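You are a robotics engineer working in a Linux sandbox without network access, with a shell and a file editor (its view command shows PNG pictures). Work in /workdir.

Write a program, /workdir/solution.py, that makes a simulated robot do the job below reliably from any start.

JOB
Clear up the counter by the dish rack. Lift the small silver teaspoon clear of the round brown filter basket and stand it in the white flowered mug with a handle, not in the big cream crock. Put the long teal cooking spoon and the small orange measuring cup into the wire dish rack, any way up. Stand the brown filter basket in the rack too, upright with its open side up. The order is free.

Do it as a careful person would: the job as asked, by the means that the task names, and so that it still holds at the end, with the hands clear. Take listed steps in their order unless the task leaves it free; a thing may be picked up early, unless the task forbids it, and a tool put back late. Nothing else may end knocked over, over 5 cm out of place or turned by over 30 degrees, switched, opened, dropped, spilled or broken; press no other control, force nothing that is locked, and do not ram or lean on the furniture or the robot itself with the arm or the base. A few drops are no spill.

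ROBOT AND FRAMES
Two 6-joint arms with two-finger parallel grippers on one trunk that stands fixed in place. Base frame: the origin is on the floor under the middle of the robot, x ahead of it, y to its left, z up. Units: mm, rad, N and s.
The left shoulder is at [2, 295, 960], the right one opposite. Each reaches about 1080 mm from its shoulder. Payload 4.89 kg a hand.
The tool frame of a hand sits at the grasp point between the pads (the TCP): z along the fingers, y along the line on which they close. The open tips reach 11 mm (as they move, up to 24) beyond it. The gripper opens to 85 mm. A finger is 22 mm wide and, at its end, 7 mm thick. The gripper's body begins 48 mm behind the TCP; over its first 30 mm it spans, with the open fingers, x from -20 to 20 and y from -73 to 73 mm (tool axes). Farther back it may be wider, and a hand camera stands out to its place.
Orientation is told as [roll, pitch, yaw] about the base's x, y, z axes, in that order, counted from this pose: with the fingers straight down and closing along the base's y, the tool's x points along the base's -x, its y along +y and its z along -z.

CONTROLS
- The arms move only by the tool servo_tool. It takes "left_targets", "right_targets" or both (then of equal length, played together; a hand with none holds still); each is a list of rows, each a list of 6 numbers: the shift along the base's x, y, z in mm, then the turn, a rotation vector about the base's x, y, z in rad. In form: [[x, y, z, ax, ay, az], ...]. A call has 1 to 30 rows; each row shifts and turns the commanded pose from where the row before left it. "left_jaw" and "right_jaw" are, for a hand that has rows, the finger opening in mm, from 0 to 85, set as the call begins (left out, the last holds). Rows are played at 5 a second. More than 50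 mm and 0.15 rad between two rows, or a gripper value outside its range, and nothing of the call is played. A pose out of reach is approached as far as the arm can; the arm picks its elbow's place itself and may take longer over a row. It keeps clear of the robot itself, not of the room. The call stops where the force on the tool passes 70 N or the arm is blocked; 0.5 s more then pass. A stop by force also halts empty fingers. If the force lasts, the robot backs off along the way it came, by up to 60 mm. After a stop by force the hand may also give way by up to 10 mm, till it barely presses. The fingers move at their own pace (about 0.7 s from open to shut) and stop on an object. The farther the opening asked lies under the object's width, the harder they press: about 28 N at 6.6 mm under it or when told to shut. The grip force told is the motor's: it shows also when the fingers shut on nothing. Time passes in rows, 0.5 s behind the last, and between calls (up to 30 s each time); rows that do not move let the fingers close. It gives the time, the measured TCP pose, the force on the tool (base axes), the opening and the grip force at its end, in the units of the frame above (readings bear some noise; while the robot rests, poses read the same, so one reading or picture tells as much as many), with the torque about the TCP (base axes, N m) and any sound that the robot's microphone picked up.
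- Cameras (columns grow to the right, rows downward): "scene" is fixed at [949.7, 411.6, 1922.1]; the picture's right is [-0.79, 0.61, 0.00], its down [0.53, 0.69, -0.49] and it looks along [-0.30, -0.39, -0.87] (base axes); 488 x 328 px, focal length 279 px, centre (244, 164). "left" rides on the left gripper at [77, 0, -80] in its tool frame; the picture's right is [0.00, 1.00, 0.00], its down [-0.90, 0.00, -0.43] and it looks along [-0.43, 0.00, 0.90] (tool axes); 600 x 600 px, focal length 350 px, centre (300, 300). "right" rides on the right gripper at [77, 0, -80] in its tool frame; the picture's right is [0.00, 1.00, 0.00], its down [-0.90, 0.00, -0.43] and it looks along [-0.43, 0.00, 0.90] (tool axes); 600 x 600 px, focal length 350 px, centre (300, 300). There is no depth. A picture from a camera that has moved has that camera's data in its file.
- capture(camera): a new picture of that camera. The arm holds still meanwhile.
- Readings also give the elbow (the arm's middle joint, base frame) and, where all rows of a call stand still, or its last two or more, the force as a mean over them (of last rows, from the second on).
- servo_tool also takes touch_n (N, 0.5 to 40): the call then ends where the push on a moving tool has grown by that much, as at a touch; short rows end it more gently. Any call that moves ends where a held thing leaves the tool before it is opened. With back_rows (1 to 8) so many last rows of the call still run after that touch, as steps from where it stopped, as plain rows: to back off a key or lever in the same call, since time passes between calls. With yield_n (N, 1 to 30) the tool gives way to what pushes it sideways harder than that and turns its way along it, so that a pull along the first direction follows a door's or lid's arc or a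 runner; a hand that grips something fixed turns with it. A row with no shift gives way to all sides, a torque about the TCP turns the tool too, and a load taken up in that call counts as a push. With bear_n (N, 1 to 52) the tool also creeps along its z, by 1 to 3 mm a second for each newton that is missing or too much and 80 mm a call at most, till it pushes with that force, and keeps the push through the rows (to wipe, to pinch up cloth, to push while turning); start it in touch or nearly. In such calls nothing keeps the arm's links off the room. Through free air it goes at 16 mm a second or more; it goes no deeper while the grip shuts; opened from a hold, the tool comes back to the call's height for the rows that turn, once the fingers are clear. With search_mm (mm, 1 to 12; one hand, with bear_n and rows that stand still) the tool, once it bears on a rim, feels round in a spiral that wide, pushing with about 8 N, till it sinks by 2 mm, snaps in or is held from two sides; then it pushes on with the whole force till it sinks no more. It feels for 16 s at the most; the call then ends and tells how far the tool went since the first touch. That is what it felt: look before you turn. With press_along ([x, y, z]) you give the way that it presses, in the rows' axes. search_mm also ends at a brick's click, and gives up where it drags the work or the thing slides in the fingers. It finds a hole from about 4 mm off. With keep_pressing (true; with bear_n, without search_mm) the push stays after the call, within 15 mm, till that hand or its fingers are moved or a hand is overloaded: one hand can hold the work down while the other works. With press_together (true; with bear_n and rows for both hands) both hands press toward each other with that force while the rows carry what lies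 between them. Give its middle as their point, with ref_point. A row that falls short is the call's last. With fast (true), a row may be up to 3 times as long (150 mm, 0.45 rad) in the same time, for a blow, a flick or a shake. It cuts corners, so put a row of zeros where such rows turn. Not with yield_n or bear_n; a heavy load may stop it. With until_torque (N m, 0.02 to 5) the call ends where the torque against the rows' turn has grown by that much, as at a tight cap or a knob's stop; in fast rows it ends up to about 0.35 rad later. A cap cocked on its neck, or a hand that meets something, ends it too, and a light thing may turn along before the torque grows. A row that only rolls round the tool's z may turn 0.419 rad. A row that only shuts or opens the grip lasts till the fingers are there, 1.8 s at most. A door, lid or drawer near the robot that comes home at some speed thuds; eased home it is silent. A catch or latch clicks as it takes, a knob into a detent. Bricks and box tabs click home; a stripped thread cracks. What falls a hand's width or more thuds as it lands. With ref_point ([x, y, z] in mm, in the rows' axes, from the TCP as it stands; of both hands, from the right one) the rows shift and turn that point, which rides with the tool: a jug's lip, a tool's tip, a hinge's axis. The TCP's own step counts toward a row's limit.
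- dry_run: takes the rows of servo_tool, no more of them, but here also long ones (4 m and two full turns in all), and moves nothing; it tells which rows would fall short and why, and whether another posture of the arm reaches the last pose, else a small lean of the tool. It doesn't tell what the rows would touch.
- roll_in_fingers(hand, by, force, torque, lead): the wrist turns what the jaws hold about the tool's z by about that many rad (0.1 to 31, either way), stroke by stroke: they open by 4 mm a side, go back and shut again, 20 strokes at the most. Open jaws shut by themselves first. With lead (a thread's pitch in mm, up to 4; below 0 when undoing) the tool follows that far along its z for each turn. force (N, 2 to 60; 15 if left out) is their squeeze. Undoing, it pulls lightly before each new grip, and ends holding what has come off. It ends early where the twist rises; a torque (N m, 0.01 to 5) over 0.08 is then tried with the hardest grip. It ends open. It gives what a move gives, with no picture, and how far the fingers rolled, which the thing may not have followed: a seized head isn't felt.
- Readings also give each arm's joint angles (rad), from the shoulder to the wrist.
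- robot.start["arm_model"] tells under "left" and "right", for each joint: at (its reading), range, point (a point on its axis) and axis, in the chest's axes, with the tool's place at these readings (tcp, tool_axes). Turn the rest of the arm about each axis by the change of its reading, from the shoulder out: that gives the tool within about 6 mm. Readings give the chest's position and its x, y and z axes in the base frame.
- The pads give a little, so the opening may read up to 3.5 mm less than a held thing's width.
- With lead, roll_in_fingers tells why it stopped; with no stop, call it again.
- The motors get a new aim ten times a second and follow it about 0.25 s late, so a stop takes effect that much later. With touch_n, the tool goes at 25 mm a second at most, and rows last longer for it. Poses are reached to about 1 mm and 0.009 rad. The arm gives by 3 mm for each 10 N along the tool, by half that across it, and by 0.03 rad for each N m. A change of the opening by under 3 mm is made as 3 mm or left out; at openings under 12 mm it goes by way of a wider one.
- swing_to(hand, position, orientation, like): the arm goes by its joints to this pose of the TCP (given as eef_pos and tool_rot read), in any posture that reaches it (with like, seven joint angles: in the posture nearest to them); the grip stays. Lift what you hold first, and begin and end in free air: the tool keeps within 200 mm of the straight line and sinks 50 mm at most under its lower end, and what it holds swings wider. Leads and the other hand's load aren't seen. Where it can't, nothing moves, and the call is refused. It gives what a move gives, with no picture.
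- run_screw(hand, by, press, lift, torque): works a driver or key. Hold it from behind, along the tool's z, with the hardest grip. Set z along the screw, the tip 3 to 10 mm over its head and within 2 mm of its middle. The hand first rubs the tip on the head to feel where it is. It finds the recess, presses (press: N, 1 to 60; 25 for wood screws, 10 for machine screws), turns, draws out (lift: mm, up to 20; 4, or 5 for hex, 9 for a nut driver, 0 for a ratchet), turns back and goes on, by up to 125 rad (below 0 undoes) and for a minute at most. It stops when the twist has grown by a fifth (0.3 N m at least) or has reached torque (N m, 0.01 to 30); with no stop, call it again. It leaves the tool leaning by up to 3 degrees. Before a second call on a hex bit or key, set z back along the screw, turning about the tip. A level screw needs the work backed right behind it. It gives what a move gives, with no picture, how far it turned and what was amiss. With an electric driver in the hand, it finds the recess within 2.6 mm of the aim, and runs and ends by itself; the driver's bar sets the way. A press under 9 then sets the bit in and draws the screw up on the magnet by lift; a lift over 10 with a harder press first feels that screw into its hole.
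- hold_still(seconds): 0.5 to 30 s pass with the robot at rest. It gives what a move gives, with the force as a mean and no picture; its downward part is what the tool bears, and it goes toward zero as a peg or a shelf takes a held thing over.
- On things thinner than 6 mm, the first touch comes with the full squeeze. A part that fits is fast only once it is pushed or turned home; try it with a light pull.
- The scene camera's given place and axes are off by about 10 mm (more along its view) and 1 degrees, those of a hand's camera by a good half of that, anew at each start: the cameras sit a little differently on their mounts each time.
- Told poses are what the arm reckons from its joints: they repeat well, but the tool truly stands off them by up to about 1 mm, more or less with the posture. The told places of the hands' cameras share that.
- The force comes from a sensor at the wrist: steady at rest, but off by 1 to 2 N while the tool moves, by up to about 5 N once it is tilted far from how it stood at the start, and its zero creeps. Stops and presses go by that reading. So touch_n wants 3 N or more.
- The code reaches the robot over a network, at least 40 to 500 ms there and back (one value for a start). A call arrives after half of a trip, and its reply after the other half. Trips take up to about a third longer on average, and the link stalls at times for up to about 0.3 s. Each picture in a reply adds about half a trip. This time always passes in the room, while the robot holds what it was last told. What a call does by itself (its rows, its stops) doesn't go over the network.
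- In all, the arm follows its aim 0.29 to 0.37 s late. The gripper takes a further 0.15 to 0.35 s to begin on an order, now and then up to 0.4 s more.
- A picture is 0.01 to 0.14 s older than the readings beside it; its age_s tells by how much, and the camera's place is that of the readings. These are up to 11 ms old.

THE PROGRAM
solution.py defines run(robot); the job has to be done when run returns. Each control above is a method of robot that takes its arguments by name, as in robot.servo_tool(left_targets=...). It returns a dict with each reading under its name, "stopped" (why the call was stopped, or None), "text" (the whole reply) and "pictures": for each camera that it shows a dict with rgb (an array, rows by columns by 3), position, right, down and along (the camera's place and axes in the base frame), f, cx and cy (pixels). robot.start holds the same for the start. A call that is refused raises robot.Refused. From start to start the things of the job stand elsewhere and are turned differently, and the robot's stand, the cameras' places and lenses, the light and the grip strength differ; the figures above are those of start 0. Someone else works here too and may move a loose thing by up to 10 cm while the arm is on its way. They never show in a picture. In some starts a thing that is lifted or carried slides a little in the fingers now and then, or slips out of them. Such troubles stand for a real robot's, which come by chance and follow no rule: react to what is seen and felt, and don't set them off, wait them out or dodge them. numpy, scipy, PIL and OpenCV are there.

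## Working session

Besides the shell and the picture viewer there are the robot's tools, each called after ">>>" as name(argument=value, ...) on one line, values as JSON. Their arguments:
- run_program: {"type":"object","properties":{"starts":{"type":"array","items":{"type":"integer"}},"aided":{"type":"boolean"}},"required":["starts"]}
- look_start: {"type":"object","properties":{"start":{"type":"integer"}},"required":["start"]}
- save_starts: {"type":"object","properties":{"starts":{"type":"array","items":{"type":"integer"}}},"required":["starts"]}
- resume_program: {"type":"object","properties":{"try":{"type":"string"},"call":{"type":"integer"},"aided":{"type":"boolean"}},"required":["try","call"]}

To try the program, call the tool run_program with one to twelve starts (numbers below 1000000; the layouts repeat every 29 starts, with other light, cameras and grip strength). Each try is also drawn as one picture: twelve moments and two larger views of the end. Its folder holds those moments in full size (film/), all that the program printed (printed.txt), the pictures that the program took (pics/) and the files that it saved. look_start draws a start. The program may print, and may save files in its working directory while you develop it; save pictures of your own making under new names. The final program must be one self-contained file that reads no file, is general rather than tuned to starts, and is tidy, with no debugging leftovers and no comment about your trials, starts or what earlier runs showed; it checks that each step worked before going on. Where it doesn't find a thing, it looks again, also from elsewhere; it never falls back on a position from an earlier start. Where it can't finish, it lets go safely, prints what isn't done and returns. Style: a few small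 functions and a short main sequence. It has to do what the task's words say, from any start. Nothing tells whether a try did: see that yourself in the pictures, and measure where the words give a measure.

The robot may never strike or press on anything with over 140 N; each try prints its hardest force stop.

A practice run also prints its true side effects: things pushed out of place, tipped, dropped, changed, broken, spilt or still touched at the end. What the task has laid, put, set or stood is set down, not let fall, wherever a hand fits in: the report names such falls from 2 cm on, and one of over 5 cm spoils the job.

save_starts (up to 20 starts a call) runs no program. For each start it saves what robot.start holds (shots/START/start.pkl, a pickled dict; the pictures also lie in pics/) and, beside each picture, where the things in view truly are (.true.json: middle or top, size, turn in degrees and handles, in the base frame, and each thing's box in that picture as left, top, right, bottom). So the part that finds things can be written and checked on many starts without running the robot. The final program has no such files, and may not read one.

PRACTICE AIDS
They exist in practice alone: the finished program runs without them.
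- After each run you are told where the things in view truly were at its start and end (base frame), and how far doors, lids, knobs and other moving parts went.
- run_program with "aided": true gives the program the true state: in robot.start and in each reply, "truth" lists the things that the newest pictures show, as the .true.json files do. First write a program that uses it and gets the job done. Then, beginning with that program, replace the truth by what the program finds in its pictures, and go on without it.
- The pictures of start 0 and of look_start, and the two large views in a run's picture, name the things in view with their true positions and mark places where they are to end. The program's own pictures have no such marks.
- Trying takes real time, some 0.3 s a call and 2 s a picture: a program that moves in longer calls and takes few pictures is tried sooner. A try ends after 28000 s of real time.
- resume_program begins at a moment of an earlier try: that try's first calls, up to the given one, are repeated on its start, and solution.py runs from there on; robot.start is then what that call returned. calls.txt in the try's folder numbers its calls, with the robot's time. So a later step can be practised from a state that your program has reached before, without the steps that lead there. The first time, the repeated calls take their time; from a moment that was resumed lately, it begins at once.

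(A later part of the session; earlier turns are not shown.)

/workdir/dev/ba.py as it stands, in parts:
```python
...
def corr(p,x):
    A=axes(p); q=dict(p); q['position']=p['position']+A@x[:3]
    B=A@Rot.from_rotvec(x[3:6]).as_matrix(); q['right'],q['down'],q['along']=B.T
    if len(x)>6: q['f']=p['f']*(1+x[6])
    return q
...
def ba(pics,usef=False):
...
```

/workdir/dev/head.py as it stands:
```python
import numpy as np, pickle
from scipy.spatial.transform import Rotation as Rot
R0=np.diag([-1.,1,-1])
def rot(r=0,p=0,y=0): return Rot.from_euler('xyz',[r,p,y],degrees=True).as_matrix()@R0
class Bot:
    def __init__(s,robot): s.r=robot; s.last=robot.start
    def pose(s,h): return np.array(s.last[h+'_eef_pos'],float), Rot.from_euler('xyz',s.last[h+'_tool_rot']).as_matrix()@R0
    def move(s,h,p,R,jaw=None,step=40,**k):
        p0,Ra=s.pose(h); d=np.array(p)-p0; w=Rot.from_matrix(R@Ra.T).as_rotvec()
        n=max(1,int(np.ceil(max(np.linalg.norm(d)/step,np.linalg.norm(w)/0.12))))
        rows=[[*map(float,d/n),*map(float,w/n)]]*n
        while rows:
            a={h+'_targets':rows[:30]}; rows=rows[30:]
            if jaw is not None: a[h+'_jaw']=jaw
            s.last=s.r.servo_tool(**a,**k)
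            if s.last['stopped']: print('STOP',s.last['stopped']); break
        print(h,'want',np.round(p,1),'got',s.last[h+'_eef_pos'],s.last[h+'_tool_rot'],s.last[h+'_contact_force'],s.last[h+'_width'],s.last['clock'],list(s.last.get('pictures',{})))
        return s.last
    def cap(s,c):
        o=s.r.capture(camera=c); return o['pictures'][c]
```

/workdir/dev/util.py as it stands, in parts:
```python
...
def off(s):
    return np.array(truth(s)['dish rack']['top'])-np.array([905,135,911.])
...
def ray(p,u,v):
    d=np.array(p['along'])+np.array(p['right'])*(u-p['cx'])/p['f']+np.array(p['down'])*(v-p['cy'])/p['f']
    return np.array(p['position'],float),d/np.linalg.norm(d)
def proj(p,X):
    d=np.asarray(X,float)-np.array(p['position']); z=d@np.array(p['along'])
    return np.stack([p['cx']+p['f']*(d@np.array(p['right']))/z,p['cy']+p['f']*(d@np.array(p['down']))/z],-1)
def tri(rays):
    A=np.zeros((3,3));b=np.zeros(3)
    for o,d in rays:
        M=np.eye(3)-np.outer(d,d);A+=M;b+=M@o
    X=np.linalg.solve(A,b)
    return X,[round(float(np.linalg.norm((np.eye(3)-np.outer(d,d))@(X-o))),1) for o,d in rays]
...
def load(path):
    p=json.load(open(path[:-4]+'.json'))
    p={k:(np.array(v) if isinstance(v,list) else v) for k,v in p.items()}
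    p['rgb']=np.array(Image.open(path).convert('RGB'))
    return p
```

View /tmp/a.png

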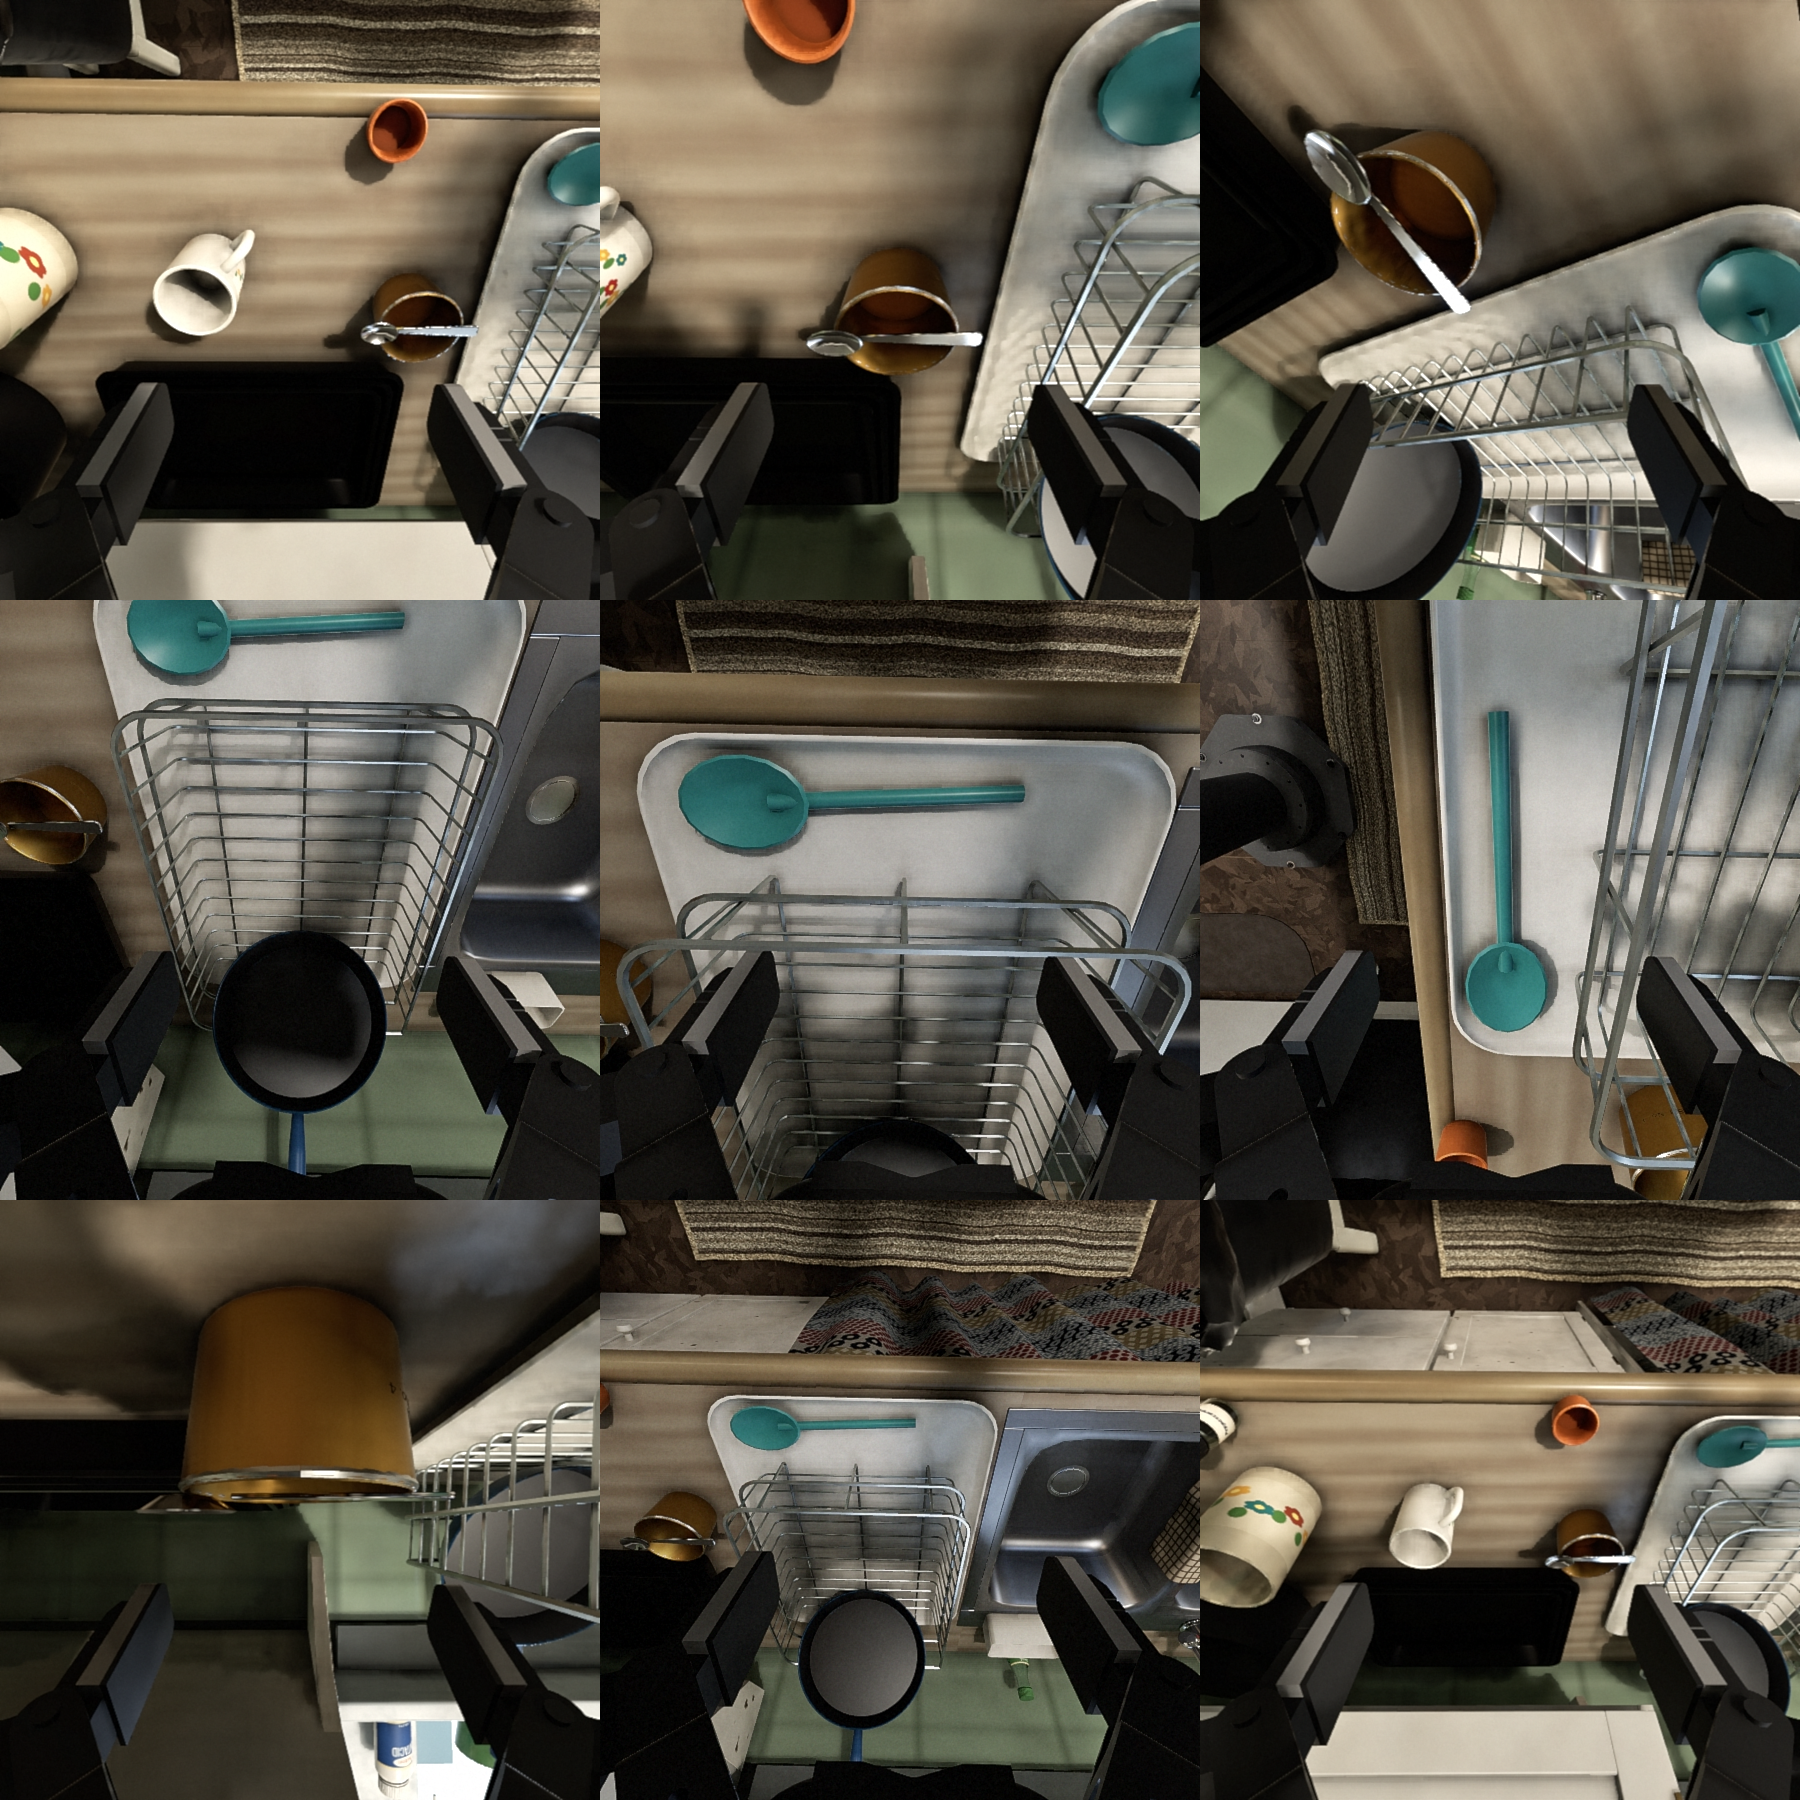

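```bash
cd /workdir; cat > dev/meas.py <<'E'
import sys,glob; sys.path.insert(0,'/workdir/dev')
from ba import *
X=pickle.load(open('/workdir/dev/ba.pkl','rb'))
def P(run,n,s=0):
    h=n.split('_')[1]; return corr(load(f'/workdir/runs/{run}_start{s}/pics/{n}.png'),X[s,h])
def T(*obs):
    X_,e=tri([ray(p,u,v) for p,u,v in obs]); return np.round(X_,1),e
def onz(p,u,v,z):
    o,d=ray(p,u,v); return np.round(o+d*(z-o[2])/d[2],1)
def line_y(*obs): # line parallel to y seen in several views -> x,z
    A=[];b=[]
    for p,u,v in obs:
        o,d=ray(p,u,v); n=np.array([d[2],-d[0]]);n/=np.linalg.norm(n);A.append(n);b.append(n@o[[0,2]])
    return np.linalg.lstsq(np.array(A),np.array(b),rcond=None)[0].round(1)
def ortho(p,z,x0,x1,y0,y1,k):
    xx,yy=np.meshgrid(np.arange(x0,x1,1/k),np.arange(y0,y1,1/k),indexing='ij')
    uv=(proj(p,np.stack([xx,yy,np.full_like(xx,z)],-1))-.5).astype(np.float32)
    return cv2.remap(p['rgb'],uv[...,0],uv[...,1],cv2.INTER_CUBIC)
E
python3 - <<'E'
import sys; sys.path.insert(0,'/workdir/dev')
from meas import *
a,b,c,d,e=P('004','043_left'),P('004','045_left'),P('003','020_left'),P('003','024_left'),P('003','022_left')
print('top front',line_y((a,305,117),(b,305,350),(c,300,104),(d,297,253)))
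print('mid front',line_y((a,305,104),(b,305,300),(c,300,72),(d,297,162)))
print('foot front',line_y((b,302,280),(c,300,62),(d,297,79)))
print('wire1',line_y((a,305,130),(b,305,337),(c,300,92),(d,297,104)))
print('wire2',line_y((a,305,159),(b,305,366),(c,300,126),(d,297,136)))
zt=line_y((a,305,117),(b,305,350),(c,300,104),(d,297,253))[1]
print('top sides',onz(a,116,160,zt),onz(a,498,160,zt),onz(a,190,420,zt),onz(a,402,425,zt),onz(c,80,130,zt),onz(c,519,130,zt),onz(c,195,370,zt),onz(c,395,388,zt))
for v in (130,159,188,215,239,261,280,297,313,327): print(onz(a,305,v,915),end=' ')
print()
print('bend',onz(a,181,158,915),onz(a,437,161,915),'long',onz(a,213,159,912),onz(a,404,161,912))
print('pan low',T((a,300,332),(c,297,296),(e,295,316)), 'pan top', T((a,298,512),(c,295,463),(d,298,388)))
r1,r2,r3=P('003','002_right'),P('003','004_right'),P('003','007_right')
print('door corner',T((r1,419,466),(r2,289,279),(r3,388,315)))
print('carcass corner',T((r1,433,458),(r2,297,268),(r3,394,303)))
l=P('003','027_left')
print('shelf front corner',T((r2,355,552),(r3,424,522)))
print('bracket low',T((r2,308,373),(l,412,476)))
print('knob',[ (ray(l,222,447)[0]+ray(l,222,447)[1]*t).round() for t in (600,700,800)])
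r=P('004','017_right');r0=P('004','002_right')
print('black tray',onz(r,100,372,915),onz(r,402,368,915),onz(r,375,505,915))
print('tray',onz(b,37,170,915),onz(b,575,200,915),onz(b,300,134,915),'counter edge',onz(b,300,120,900),onz(b,300,78,895))
print('spoon',onz(b,79,196,915),onz(b,208,205,915),onz(b,425,193,912),onz(b,425,185,910),onz(b,425,202,910))
s=P('004','024_right')
for u,v in ((182,282),(418,287),(300,270),(300,278),(200,125),(398,135),(300,87)):
    o,dd=ray(s,u,v); print((u,v),(o+dd*(860-o[0])/dd[0]).round(1),(o+dd*(813-o[0])/dd[0]).round(1),(o+dd*(820-o[0])/dd[0]).round(1))
k=6
ims=[ortho(P('004',n,st),z,800+off(st)[0],920+off(st)[0],-220+off(st)[1],-60+off(st)[1],4) for st,n,z in ((0,'022_right',966),(0,'019_right',966),(0,'017_right',966),(9,'022_right',966),(8,'022_right',966),(4,'022_right',966))]
for im in ims:
    im[::40,::4]=(0,255,0); im[::4,::40]=(0,255,0)
Image.fromarray(np.vstack([np.hstack(ims[:3]),np.hstack(ims[3:])])).save('/tmp/a.png')
E
```

```text
top front [ 743.  1016.6]
mid front [741.7 967.5]
foot front [752.6 909.9]
wire1 [778.1 917.2]
wire2 [804.1 921.5]
top sides [ 775.2  -12.5 1016.6] [ 770.4  277.9 1016.6] [1120.3  -18.2 1016.6] [1121.9  272.8 1016.6] [ 758.8   -7.6 1016.6] [ 755.3  272.5 1016.6] [1086.4   -8.1 1016.6] [1132.9  276.2 1016.6]
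[773.4 132.  915. ] [801.1 132.5 915. ] [831.7 133.2 915. ] [863.2 133.9 915. ] [893.9 134.5 915. ] [924.8 135.2 915. ] [953.7 135.8 915. ] [981.7 136.4 915. ] [1010.   136.9  915. ] [1036.6  137.5  915. ] 
bend [802.3   3.2 915. ] [800.9 269.5 915. ] long [803.6  35.8 912. ] [802.3 236.2 912. ]
pan low (array([1046.1,  130.1,  915.6]), [0.3, 0.2, 0.2]) pan top (array([1145.3,  132. , 1119.4]), [0.4, 0.8, 0.5])
door corner (array([ 898. , -115.3, 1163.3]), [5.9, 4.0, 3.3])
carcass corner (array([ 901.8, -102.2, 1151.2]), [0.2, 0.1, 0.1])
shelf front corner (array([ 905. ,  -29.1, 1497.3]), [4.9, 4.9])
bracket low (array([1035.2,  -84.3, 1316.4]), [1.4, 1.4])
knob [array([ 821., -266., 1321.]), array([ 835., -359., 1353.]), array([ 848., -453., 1385.])]
black tray [ 970.2 -557.1  915. ] [ 960.9 -132.8  915. ] [1297.6 -130.6  915. ]
tray [676.  -44.3 915. ] [689.1 314.8 915. ] [651.8 128.7 915. ] counter edge [643.8 128.5 900. ] [619.9 128.  895. ]
spoon [692.2 -20.9 915. ] [696.8  66.4 915. ] [686.8 214.2 912. ] [681.8 214.  910. ] [693.1 215.9 910. ]
(182, 282) [ 860.  -191.4  960.5] [ 813.  -176.1  966.9] [ 820.  -178.4  966. ]
(418, 287) [860.  -90.7 962.3] [ 813.  -107.3  968.2] [ 820.  -104.8  967.3]
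(300, 270) [ 860.  -141.2  955.1] [ 813.  -141.8  963.3] [ 820.  -141.8  962.1]
(300, 278) [ 860.  -141.2  958.6] [ 813.  -141.8  965.6] [ 820.  -141.7  964.6]
(200, 125) [ 860.  -185.6  890.5] [ 813.  -172.1  919.1] [ 820.  -174.1  914.8]
(398, 135) [860.  -97.7 894.3] [ 813.  -112.2  921.7] [ 820.  -110.   917.6]
(300, 87) [ 860.  -141.4  872.1] [ 813.  -141.9  906.6] [ 820.  -141.9  901.5]
```

View /tmp/a.png

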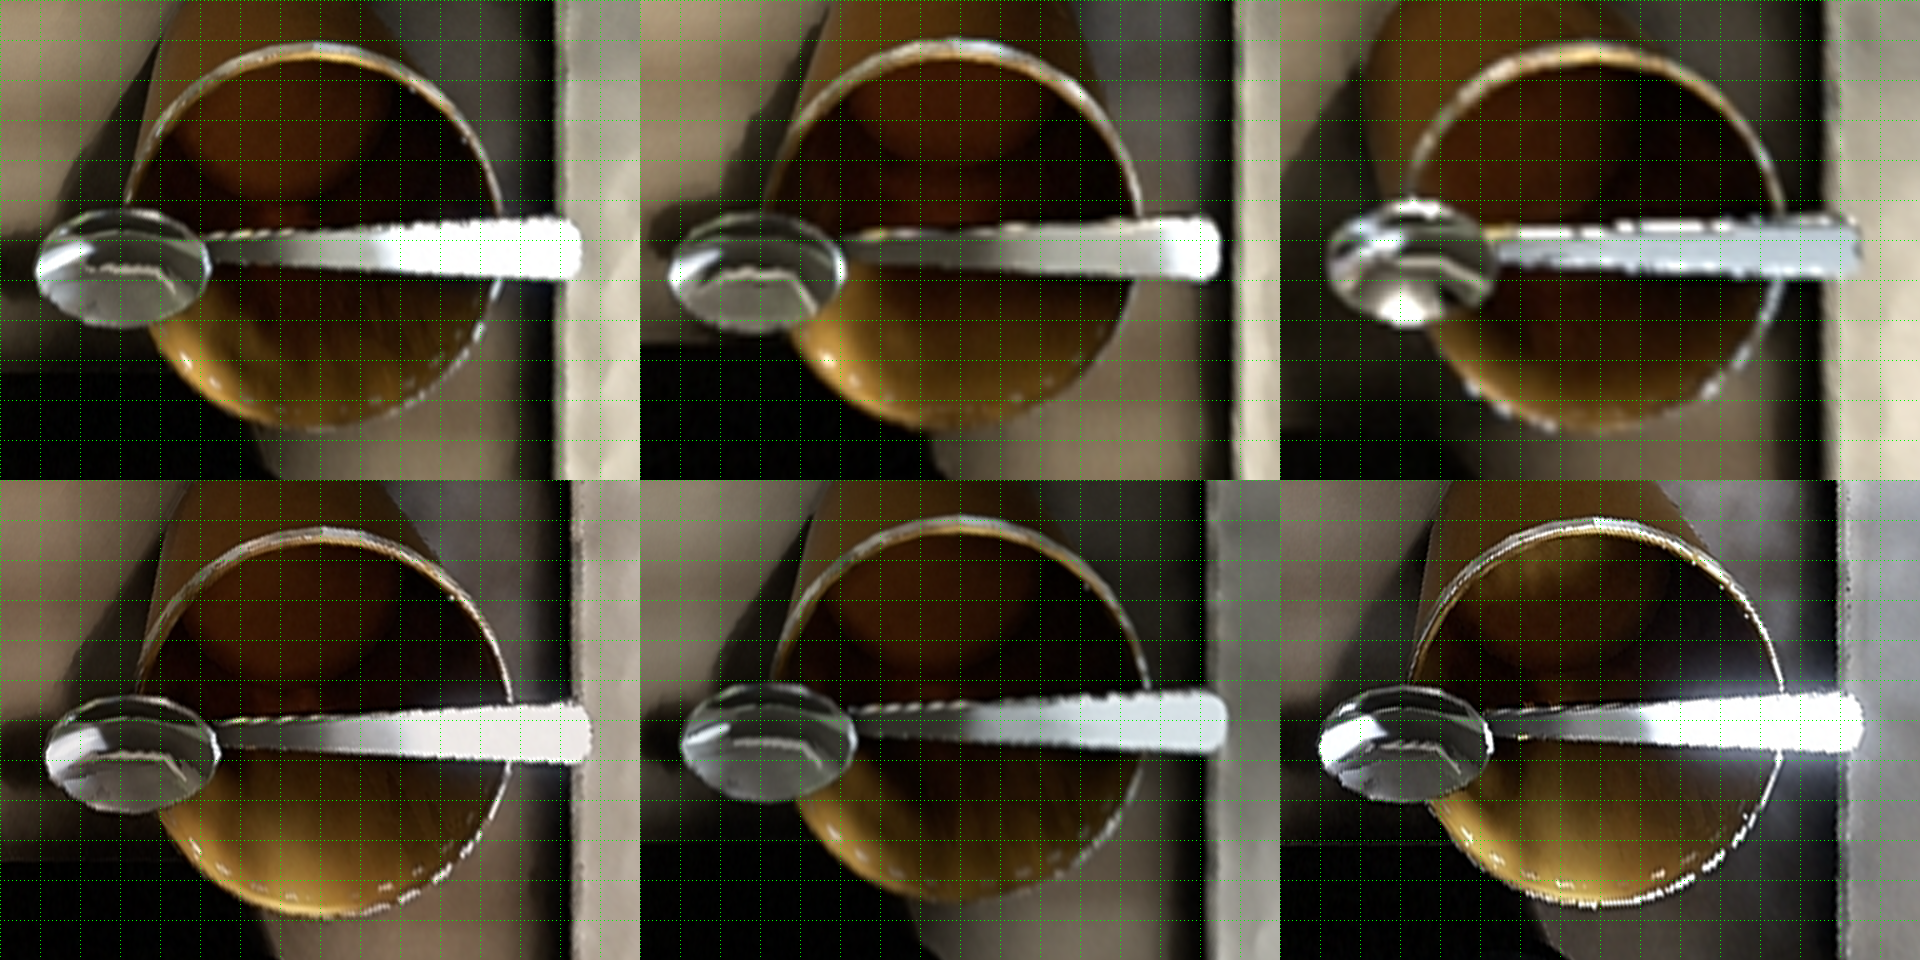

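```bash
cd /workdir; sed -i "s/^        print(h,'want'/        if 0: print(h,'want'/" dev/head.py; cat dev/head.py > solution.py; cat >> solution.py <<'E'
def run(robot):
    b=Bot(robot); log=[]
    b.move('right',[450,-170,1150],rot(0,0,0))
    b.move('left',[450,170,1240],rot(0,-60,-90))
    def c(): log.append((b.cap('left'),b.pose('right'),b.last['right_joint angles']))
    c()
    b.move('right',[450,-170,1150],rot(0,0,90)); c()
    b.move('right',[450,-170,1150],rot(0,0,90),jaw=12); b.last=robot.hold_still(seconds=1.5); c()
    b.move('right',[450,-170,1150],rot(0,0,-90),jaw=55); c()
    pickle.dump(log,open('log.pkl','wb'))
    b.move('left',[500,250,1200],rot(0,0,0),jaw=0)
    for p in ([820,200],[835,200],[850,200],[700,250]):
        b.move('left',[*p,1060],rot(0,0,0))
        b.move('left',[*p,960],rot(0,0,0))
        o=b.move('left',[*p,900],rot(0,0,0),step=4,touch_n=4)
        print(o['left_eef_pos'],o['left_contact_force'],o['stopped'])
        b.move('left',[*p,1060],rot(0,0,0))
    print(o['text'])
E
```

```text
(no output)
```

>>> run_program(starts=[0])

```text
start 0: the program ran to its end; ended at 49 s after 27 calls; force stops 0; side effects: none; picture: runs/005_start0/film.png
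truly, at the start (base frame, mm): teaspoon middle [860.0, -141.0, 969.0], turned 180.0 degrees; mug middle [795.0, -367.0, 948.0], turned 134.0 degrees; cooking spoon middle [695.0, 97.0, 911.0], turned -177.0 degrees; dish rack top [905.0, 135.0, 911.0], turned 180.0 degrees; coffee filter basket middle [860.0, -140.0, 933.0], turned 180.0 degrees; quarter cup measure middle [659.0, -188.0, 918.0], turned 90.0 degrees
truly, at the end (base frame, mm): teaspoon middle [860.0, -141.0, 969.0], turned 180.0 degrees; mug middle [795.0, -367.0, 948.0], turned 134.0 degrees; cooking spoon middle [695.0, 97.0, 911.0], turned -177.0 degrees; dish rack top [905.0, 135.0, 911.0], turned 180.0 degrees; coffee filter basket middle [860.0, -140.0, 933.0], turned 180.0 degrees; quarter cup measure middle [659.0, -188.0, 918.0], turned 90.0 degrees; drain board middle [915.0, 135.0, 908.0], turned 180.0 degrees; dish rack middle [945.0, 135.0, 962.0], turned 180.0 degrees
STOP stopped in row 8 (left hand): the force on the tool changed by as much as was asked; the commanded pose now lies on the row's line, as far along as the tool got
[819.4, 200.2, 935.8] [0.1, 0.3, 1.3] stopped in row 8 (left hand): the force on the tool changed by as much as was asked; the commanded pose now lies on the row's line, as far along as the tool got
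STOP stopped in row 9 (left hand): the force on the tool changed by as much as was asked; the commanded pose now lies on the row's line, as far along as the tool got
[835.4, 199.8, 935.8] [0.0, 0.1, 1.2] stopped in row 9 (left hand): the force on the tool changed by as much as was asked; the commanded pose now lies on the row's line, as far along as the tool got
STOP stopped in row 8 (left hand): the force on the tool changed by as much as was asked; the commanded pose now lies on the row's line, as far along as the tool got
[850.6, 199.7, 935.9] [-0.1, 0.4, 1.5] stopped in row 8 (left hand): the force on the tool changed by as much as was asked; the commanded pose now lies on the row's line, as far along as the tool got
STOP stopped in row 8 (left hand): the force on the tool changed by as much as was asked; the commanded pose now lies on the row's line, as far along as the tool got
[700.3, 249.2, 936.5] [0.0, 0.2, 1.2] stopped in row 8 (left hand): the force on the tool changed by as much as was asked; the commanded pose now lies on the row's line, as far along as the tool got
clock: 47.3
left_eef_pos: [700.3, 249.2, 936.5]
left_tool_rot: [0.0, -0.002, 0.002]
left_contact_force: [0.0, 0.2, 1.2]
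left_ft_torque: [-0.02, 0.0, 0.01]
left_width: 0.0
left_gripper_force: 22.3
left_joint angles: [0.058, 0.468, 0.0, 1.527, 1.995, 1.571, 0.058]
left_elbow: [251.2, 402.1, 1339.1]
right_eef_pos: [449.6, -168.3, 1149.8]
right_tool_rot: [0.009, -0.007, -2.941]
right_contact_force: [-0.7, -0.6, 0.8]
right_ft_torque: [0.09, -0.09, 0.02]
right_width: 54.9
right_gripper_force: 0.0
right_joint angles: [0.284, -0.106, 0.0, 1.653, 1.538, 1.578, -3.058]
right_elbow: [14.0, -425.9, 1382.8]
left joints allow a turn about the tool's z of: [2.967, -2.967]
chest position: [-0.1, -0.0, 959.9]
chest axes: [[1.0, 0.0, 0.0], [0.0, 1.0, 0.0], [0.0, 0.0, 1.0]]
stopped in row 8 (left hand): the force on the tool changed by as much as was asked; the commanded pose now lies on the row's line, as far along as the tool got
```

```bash
cd /workdir; python3 - <<'E'
import sys; sys.path.insert(0,'/workdir/dev')
from meas import *
log=pickle.load(open('/workdir/runs/005_start0/log.pkl','rb'))
ims=[]
for p,(t,R),q in log:
    p=corr({k:(np.array(v) if k!='rgb' and not np.isscalar(v) else v) for k,v in p.items()},X[0,'left'])
    k=2
    zz,xx=np.meshgrid(np.arange(330,-40,-1/k),np.arange(120,-120,-1/k),indexing='ij')
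    uv=(proj(p,np.stack([t[0]+xx,np.full_like(xx,t[1]),t[2]+zz],-1))-.5).astype(np.float32)
    im=cv2.remap((255*(p['rgb']/255.)**.5).astype(np.uint8),uv[...,0],uv[...,1],cv2.INTER_CUBIC)
    im[(330*k)%(50*k)::50*k,::4]=(255,0,0); im[::4,(120*k)%(50*k)::50*k]=(255,0,0)
    ims.append(im); print(R[:,0].round(2),p['position'].round())
Image.fromarray(np.hstack(ims)).save('/tmp/a.png')
E
```

```text
[-1.  0.  0.] [ 446.  274. 1219.]
[ 0. -1.  0.] [ 446.  274. 1219.]
[ 0. -1.  0.] [ 446.  274. 1219.]
[ 0.98  0.2  -0.01] [ 446.  274. 1219.]
```

View /tmp/a.png

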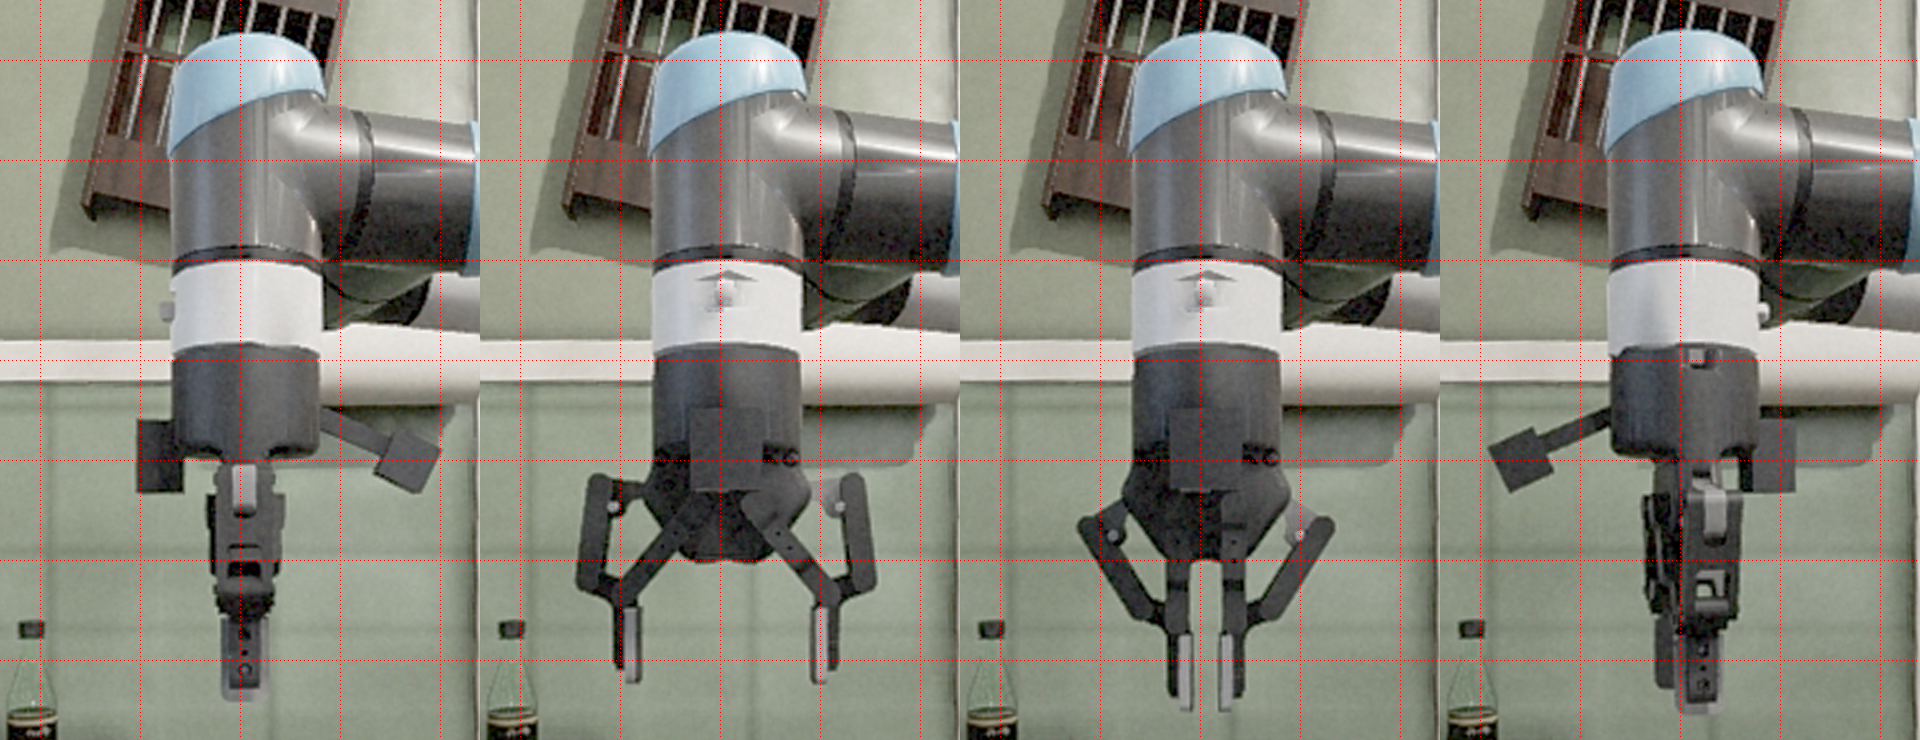

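```bash
cd /workdir; cat > dev/geo.py <<'E'
import numpy as np
from scipy.spatial.transform import Rotation as Rot
UP=np.array([0,0,1.])
def unit(v): return np.asarray(v,float)/np.linalg.norm(v)
def head(a): return np.array([np.cos(np.radians(a)),np.sin(np.radians(a)),0])
def tool(yaw=0,lean=0,toward=None):
    "fingers down, turned by yaw; then tipped by lean so that they point towards heading `toward`"
    toward=yaw if toward is None else toward
    return (Rot.from_rotvec(np.radians(lean)*np.cross(head(toward),UP))*Rot.from_euler('z',yaw,degrees=True)).as_matrix()@np.diag([-1.,1,-1])
def tip(w): return 24.4-13.4*(w/85)**2.5
def arm(side,p,R):
    s=1 if side=='right' else -1
    B=np.array([60,-420*s,960.]); W=p-242*R[:,2]; d=W-B
    phi=np.arctan2(d[1],d[0])-s*np.arcsin(134/np.hypot(d[0],d[1]))
    e=head(np.degrees(phi)); n=np.cross(UP,e)
    a=unit(np.cross(n,R[:,2])); W2=W+100*a; W1=W2-s*127*n
    r,h=(W2-B)@e,(W2-B)[2]; L=np.hypot(r,h)
    el=np.arctan2(h,r)+np.arccos(np.clip((425**2+L*L-392**2)/(2*425*L),-1,1))
    E=B+425*(np.cos(el)*e+np.sin(el)*UP)+s*7*n
    roll=s*np.arctan2(-np.cross(a,R[:,0])@R[:,2]*-1,a@R[:,0])
    return dict(W=W,W2=W2,W1=W1,E=E,spare=817-L,roll=roll,phi=phi,sing=np.linalg.norm(np.cross(n,R[:,2])))
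def balls(side,p,R,w):
    t=tip(w); h=w/2
    link=[(h+5,t-6,6),(h+6,t-22,7),(h+17,t-47,11),(h/2+36+.05*w,-46-.18*w,11),(54+.11*w,-68-.22*w,11)]
    P=[(sx*(5 if r<10 else 9),sy*y,z,r) for y,z,r in link for sx in (-1,1) for sy in (-1,1)]
    P+=[(0,22,-75,22),(0,-22,-75,22),(84,0,-100,22),(55,0,-115,14),(-40,0,-102,26)]+[(0,0,-z,42) for z in range(130,300,26)]
    P=np.array(P,float); c=p+P[:,:3]@R.T; r=P[:,3]
    A=arm(side,p,R)
    ex=np.vstack([np.linspace(A['W'],A['W2'],4),A['W2']+25*unit(A['W2']-A['W']),np.linspace(A['W2'],A['W1'],4),np.linspace(A['W1'],A['E'],10)])
    return np.vstack([c,ex]),np.r_[r,np.full(len(ex),45.)],A
def dbox(c,lo,hi):
    q=np.maximum(np.array(lo)-c,c-np.array(hi)); return np.linalg.norm(np.maximum(q,0),axis=1)+np.minimum(q.max(1),0)
def dcyl(c,x,y,r,top):
    q=np.c_[np.hypot(c[:,0]-x,c[:,1]-y)-r,c[:,2]-top]; return np.linalg.norm(np.maximum(q,0),axis=1)+np.minimum(q.max(1),0)
BOX={'front':([740,-10,890],[750,280,1019]),'right':([740,-11,890],[1150,0,1019]),'left':([740,270,890],[1150,281,1019]),'cup':([878,-1100,1151],[1300,-101,2000]),'shelf':([900,-101,1310],[1300,-25,1600]),'pan':([1040,20,890],[1200,250,1130])}
def clear(side,p,R,w,o=np.zeros(3),cyls=()):
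    c,r,A=balls(side,np.array(p,float)+o,R,w); c=c-o
    D={k:(dbox(c,*b)-r).min() for k,b in BOX.items()}
    for i,cy in enumerate(cyls): D[f'cyl{i}']=(dcyl(c,*cy)-r).min()
    k=min(D,key=D.get); return D[k],k,A
E
python3 - <<'E'
import sys; sys.path.insert(0,'/workdir/dev')
from geo import *
def chk(side,p,rpy):
    R=Rot.from_euler('xyz',rpy).as_matrix()@np.diag([-1.,1,-1]); A=arm(side,np.array(p),R); print(side,{k:np.round(v,2) for k,v in A.items() if k in('E','spare','roll','phi')})
chk('right',[599.3,-250,1200.6],[-0.002,-0.52,0.004]); print(' true elbow [14.0, -416.9, 1382.0] q1 .084 q7 .07')
chk('right',[449.6,-168.3,1149.8],[0.009,-0.007,-2.941]); print(' true [14.0, -425.9, 1382.8] .284 -3.058')
chk('left',[700.3,249.2,936.5],[0,0,0]); print(' true [251.2, 402.1, 1339.1] .058 .058')
chk('left',[811.7,98.3,1227],[-0.033,-0.21,0.002]); print(' fell short')
offs=[np.array(o+(0,),float) for o in ((50,0),(0,50),(50,-50),(50,50))]
print('right hand in the rack, basket pinch (w=24), TCP z=975')
for w,z,name in ((24,975,'basket'),(68,937,'cup')):
  print(name)
  for x in range(820,941,20):
    row=[]
    for y in range(40,181,20):
        best=(-99,0,0,0)
        for lean in range(15,50,5):
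          for tw in range(-10,70,10):
            for yaw in ([tw] if name=='basket' else [tw,tw+90,tw-90,tw+45,tw-45]):
                R=tool(yaw,lean,tw); p=np.array([x,y,z])-R[:,2]*0
                if min(arm('right',p+o,R)['spare'] for o in offs[:3])<12: continue
                c=min(clear('right',p,R,w,o)[0] for o in offs[:1])
                if c>best[0]: best=(c,lean,tw,yaw-tw)
        row.append('%4.0f(%d,%d,%d)'%best)
    print(x,' '.join(r.ljust(16) for r in row))
E
```

```text
right {'E': array([  13.22, -416.94, 1382.46]), 'spare': np.float64(287.93), 'roll': np.float64(0.07), 'phi': np.float64(0.08)}
 true elbow [14.0, -416.9, 1382.0] q1 .084 q7 .07
right {'E': array([  14.52, -426.03, 1382.57]), 'spare': np.float64(262.75), 'roll': np.float64(-3.06), 'phi': np.float64(0.29)}
 true [14.0, -425.9, 1382.8] .284 -3.058
left {'E': array([ 250.83,  402.09, 1339.39]), 'spare': np.float64(226.12), 'roll': np.float64(0.06), 'phi': np.float64(-0.06)}
 true [251.2, 402.1, 1339.1] .058 .058
left {'E': array([ 383.08,  331.85, 1221.76]), 'spare': np.float64(0.43), 'roll': np.float64(0.24), 'phi': np.float64(-0.25)}
 fell short
right hand in the rack, basket pinch (w=24), TCP z=975
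basket
820   -8(30,40,0)       9(25,-10,0)     18(25,0,0)       18(25,0,0)       17(30,0,0)       11(30,10,0)       6(30,20,0)       1(35,20,0)   
840   -8(30,40,0)       3(45,-10,0)      6(45,0,0)        6(45,0,0)        6(45,0,0)        6(45,0,0)        6(45,0,0)        4(45,10,0)   
860   -8(30,40,0)      -1(30,60,0)      -3(40,60,0)      -6(30,40,0)       1(35,50,0)       7(40,60,0)      21(45,60,0)       4(45,50,0)   
880   -8(30,40,0)      -4(35,60,0)      -3(40,60,0)      -1(35,30,0)       9(40,40,0)      18(45,50,0)       8(45,40,0)     -99(0,0,0)     
900   -9(35,40,0)      -0(45,-10,0)      1(40,10,0)      14(40,30,0)      15(45,30,0)     -99(0,0,0)       -99(0,0,0)       -99(0,0,0)     
920  -10(35,30,0)      -6(40,20,0)       3(45,10,0)      11(45,30,0)     -99(0,0,0)       -99(0,0,0)       -99(0,0,0)       -99(0,0,0)     
940  -12(45,50,0)      -8(45,20,0)     -99(0,0,0)       -99(0,0,0)       -99(0,0,0)       -99(0,0,0)       -99(0,0,0)       -99(0,0,0)     
cup
820  -11(15,0,90)      -7(25,-10,0)     -0(20,20,-45)    -0(20,30,-45)    -0(20,30,-45)    -1(25,30,-45)    -2(35,60,-90)    -2(35,60,-90) 
840    2(15,40,45)      2(20,60,45)     -0(20,30,-90)     1(25,60,90)      5(30,60,90)      1(30,50,90)      0(35,60,90)     -3(40,60,90)  
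860    8(25,0,90)       4(30,-10,-90)    8(25,10,-90)     7(30,20,-90)     7(30,20,-90)    17(40,60,90)     15(40,60,0)       7(40,40,90)  
880    4(25,10,90)     13(35,-10,-45)   14(35,0,-90)     20(35,10,-90)    16(35,30,-90)    13(40,30,90)      0(45,30,-90)   -99(0,0,0)     
900   -0(30,10,90)      4(45,-10,-90)    6(40,10,-45)    12(40,20,-90)     6(40,30,0)      -4(45,30,0)     -99(0,0,0)       -99(0,0,0)     
920   -6(35,10,90)     -1(45,0,-45)     -3(45,10,-90)    -6(45,30,0)     -99(0,0,0)       -99(0,0,0)       -99(0,0,0)       -99(0,0,0)     
940  -16(45,10,90)    -12(45,20,90)    -99(0,0,0)       -99(0,0,0)       -99(0,0,0)       -99(0,0,0)       -99(0,0,0)       -99(0,0,0)     
```

```bash
cd /workdir; python3 - <<'E'
import sys; sys.path.insert(0,'/workdir/dev')
from geo import *
offs=[np.array(o+(0,),float) for o in ((50,0),(0,50),(50,-50),(-50,-50))]
def rep(side,p,R,w):
    c=[clear(side,p,R,w,o) for o in offs]; i=int(np.argmin([x[0] for x in c]))
    return '%4.0f %-5s sp%4.0f roll %.1f'%(c[i][0],c[i][1],min(x[2]['spare'] for x in c),c[0][2]['roll'])
def along(d,alpha,phi,camsign=1):
    d=unit(d); n=np.cross(d,UP); n*=np.sign(n[0]); a,f=np.radians([alpha,phi])
    z=np.cos(a)*(-np.cos(f)*UP+np.sin(f)*n)+np.sin(a)*d; x=camsign*unit(d-z*(d@z))
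    return np.c_[x,np.cross(z,x),z]
print('teaspoon')
for al in (0,10,15,25):
    print(al,[ (ph,rep('right',np.array([861,-79,966.])-12*along([0,-1,0],al,ph)[:,2],along([0,-1,0],al,ph),30)) for ph in (15,20,25,30)])
print('teal')
for al in (0,15,25):
    print(al,[ (ph,rep('left',np.array([696,90,911.])-20*along([.05,-1,0],al,ph,-1)[:,2],along([.05,-1,0],al,ph,-1),22)) for ph in (14,17,20,23)])
print('teal place')
for al in (15,25,30):
  for x,y,h in ((900,220,0),(900,220,-10),(880,210,-20)):
    out=[]
    for ph in (10,18):
        R=Rot.from_euler('z',87+h,degrees=True).as_matrix()@along([.05,-1,0],al,ph,-1)
        out.append(rep('left',np.array([x,y,918.])-20*R[:,2],R,30))
    print(al,x,y,h,out)
print('basket')
for ln in (25,30,35):
    print(ln,[rep('right',[860,-94,965],tool(0,ln),30)]+[(x,rep('right',[x,120,977],tool(0,ln),30)) for x in (805,815,825)])
E
```

```text
teaspoon
0 [(15, '  26 cup   sp  35 roll -1.3'), (20, '  35 right sp  55 roll -1.3'), (25, '  32 right sp  75 roll -1.3'), (30, '  28 right sp  93 roll -1.3')]
10 [(15, '  24 right sp  17 roll -1.3'), (20, '  21 right sp  37 roll -1.3'), (25, '  17 right sp  56 roll -1.3'), (30, '  13 right sp  74 roll -1.3')]
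15 [(15, '  17 right sp   7 roll -1.2'), (20, '  15 right sp  27 roll -1.2'), (25, '  11 right sp  46 roll -1.2'), (30, '   7 right sp  64 roll -1.2')]
25 [(15, '   5 right sp -13 roll -1.2'), (20, '   3 right sp   6 roll -1.2'), (25, '  -0 right sp  24 roll -1.2'), (30, '  -3 right sp  41 roll -1.2')]
teal
0 [(14, '   0 front sp 169 roll -1.2'), (17, '   6 front sp 181 roll -1.2'), (20, '  11 front sp 193 roll -1.2'), (23, '  17 front sp 204 roll -1.2')]
15 [(14, '   1 front sp 205 roll -1.3'), (17, '   6 front sp 217 roll -1.3'), (20, '  12 front sp 228 roll -1.3'), (23, '  17 front sp 239 roll -1.3')]
25 [(14, '   0 front sp 226 roll -1.4'), (17, '   5 front sp 236 roll -1.4'), (20, '  10 front sp 247 roll -1.4'), (23, '  15 front sp 257 roll -1.4')]
teal place
15 900 220 0 ['  -2 left  sp  30 roll 0.1', '  12 left  sp  20 roll 0.1']
15 900 220 -10 ['  -7 left  sp  40 roll -0.1', '   7 left  sp  36 roll -0.1']
15 880 210 -20 ['  -3 front sp  64 roll -0.3', '  -7 front sp  65 roll -0.3']
25 900 220 0 ['  -3 left  sp  72 roll 0.0', '   1 front sp  63 roll 0.0']
25 900 220 -10 [' -11 left  sp  83 roll -0.1', '  -1 front sp  79 roll -0.2']
25 880 210 -20 [' -15 front sp 107 roll -0.3', ' -19 front sp 108 roll -0.3']
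30 900 220 0 ['  -5 front sp  92 roll 0.0', '  -5 front sp  82 roll -0.0']
30 900 220 -10 [' -13 left  sp 103 roll -0.1', '  -6 front sp  99 roll -0.2']
30 880 210 -20 [' -20 front sp 126 roll -0.3', ' -23 front sp 127 roll -0.4']
basket
25 ['  17 right sp  80 roll 0.2', (805, '  13 front sp  17 roll 0.5'), (815, '  20 front sp   9 roll 0.5'), (825, '  14 front sp   1 roll 0.5')]
30 ['  15 right sp  98 roll 0.2', (805, '   7 front sp  32 roll 0.5'), (815, '  14 front sp  24 roll 0.5'), (825, '  16 front sp  16 roll 0.4')]
35 ['  15 right sp 113 roll 0.2', (805, '   1 front sp  46 roll 0.4'), (815, '   7 front sp  38 roll 0.4'), (825, '  15 front sp  30 roll 0.4')]
```

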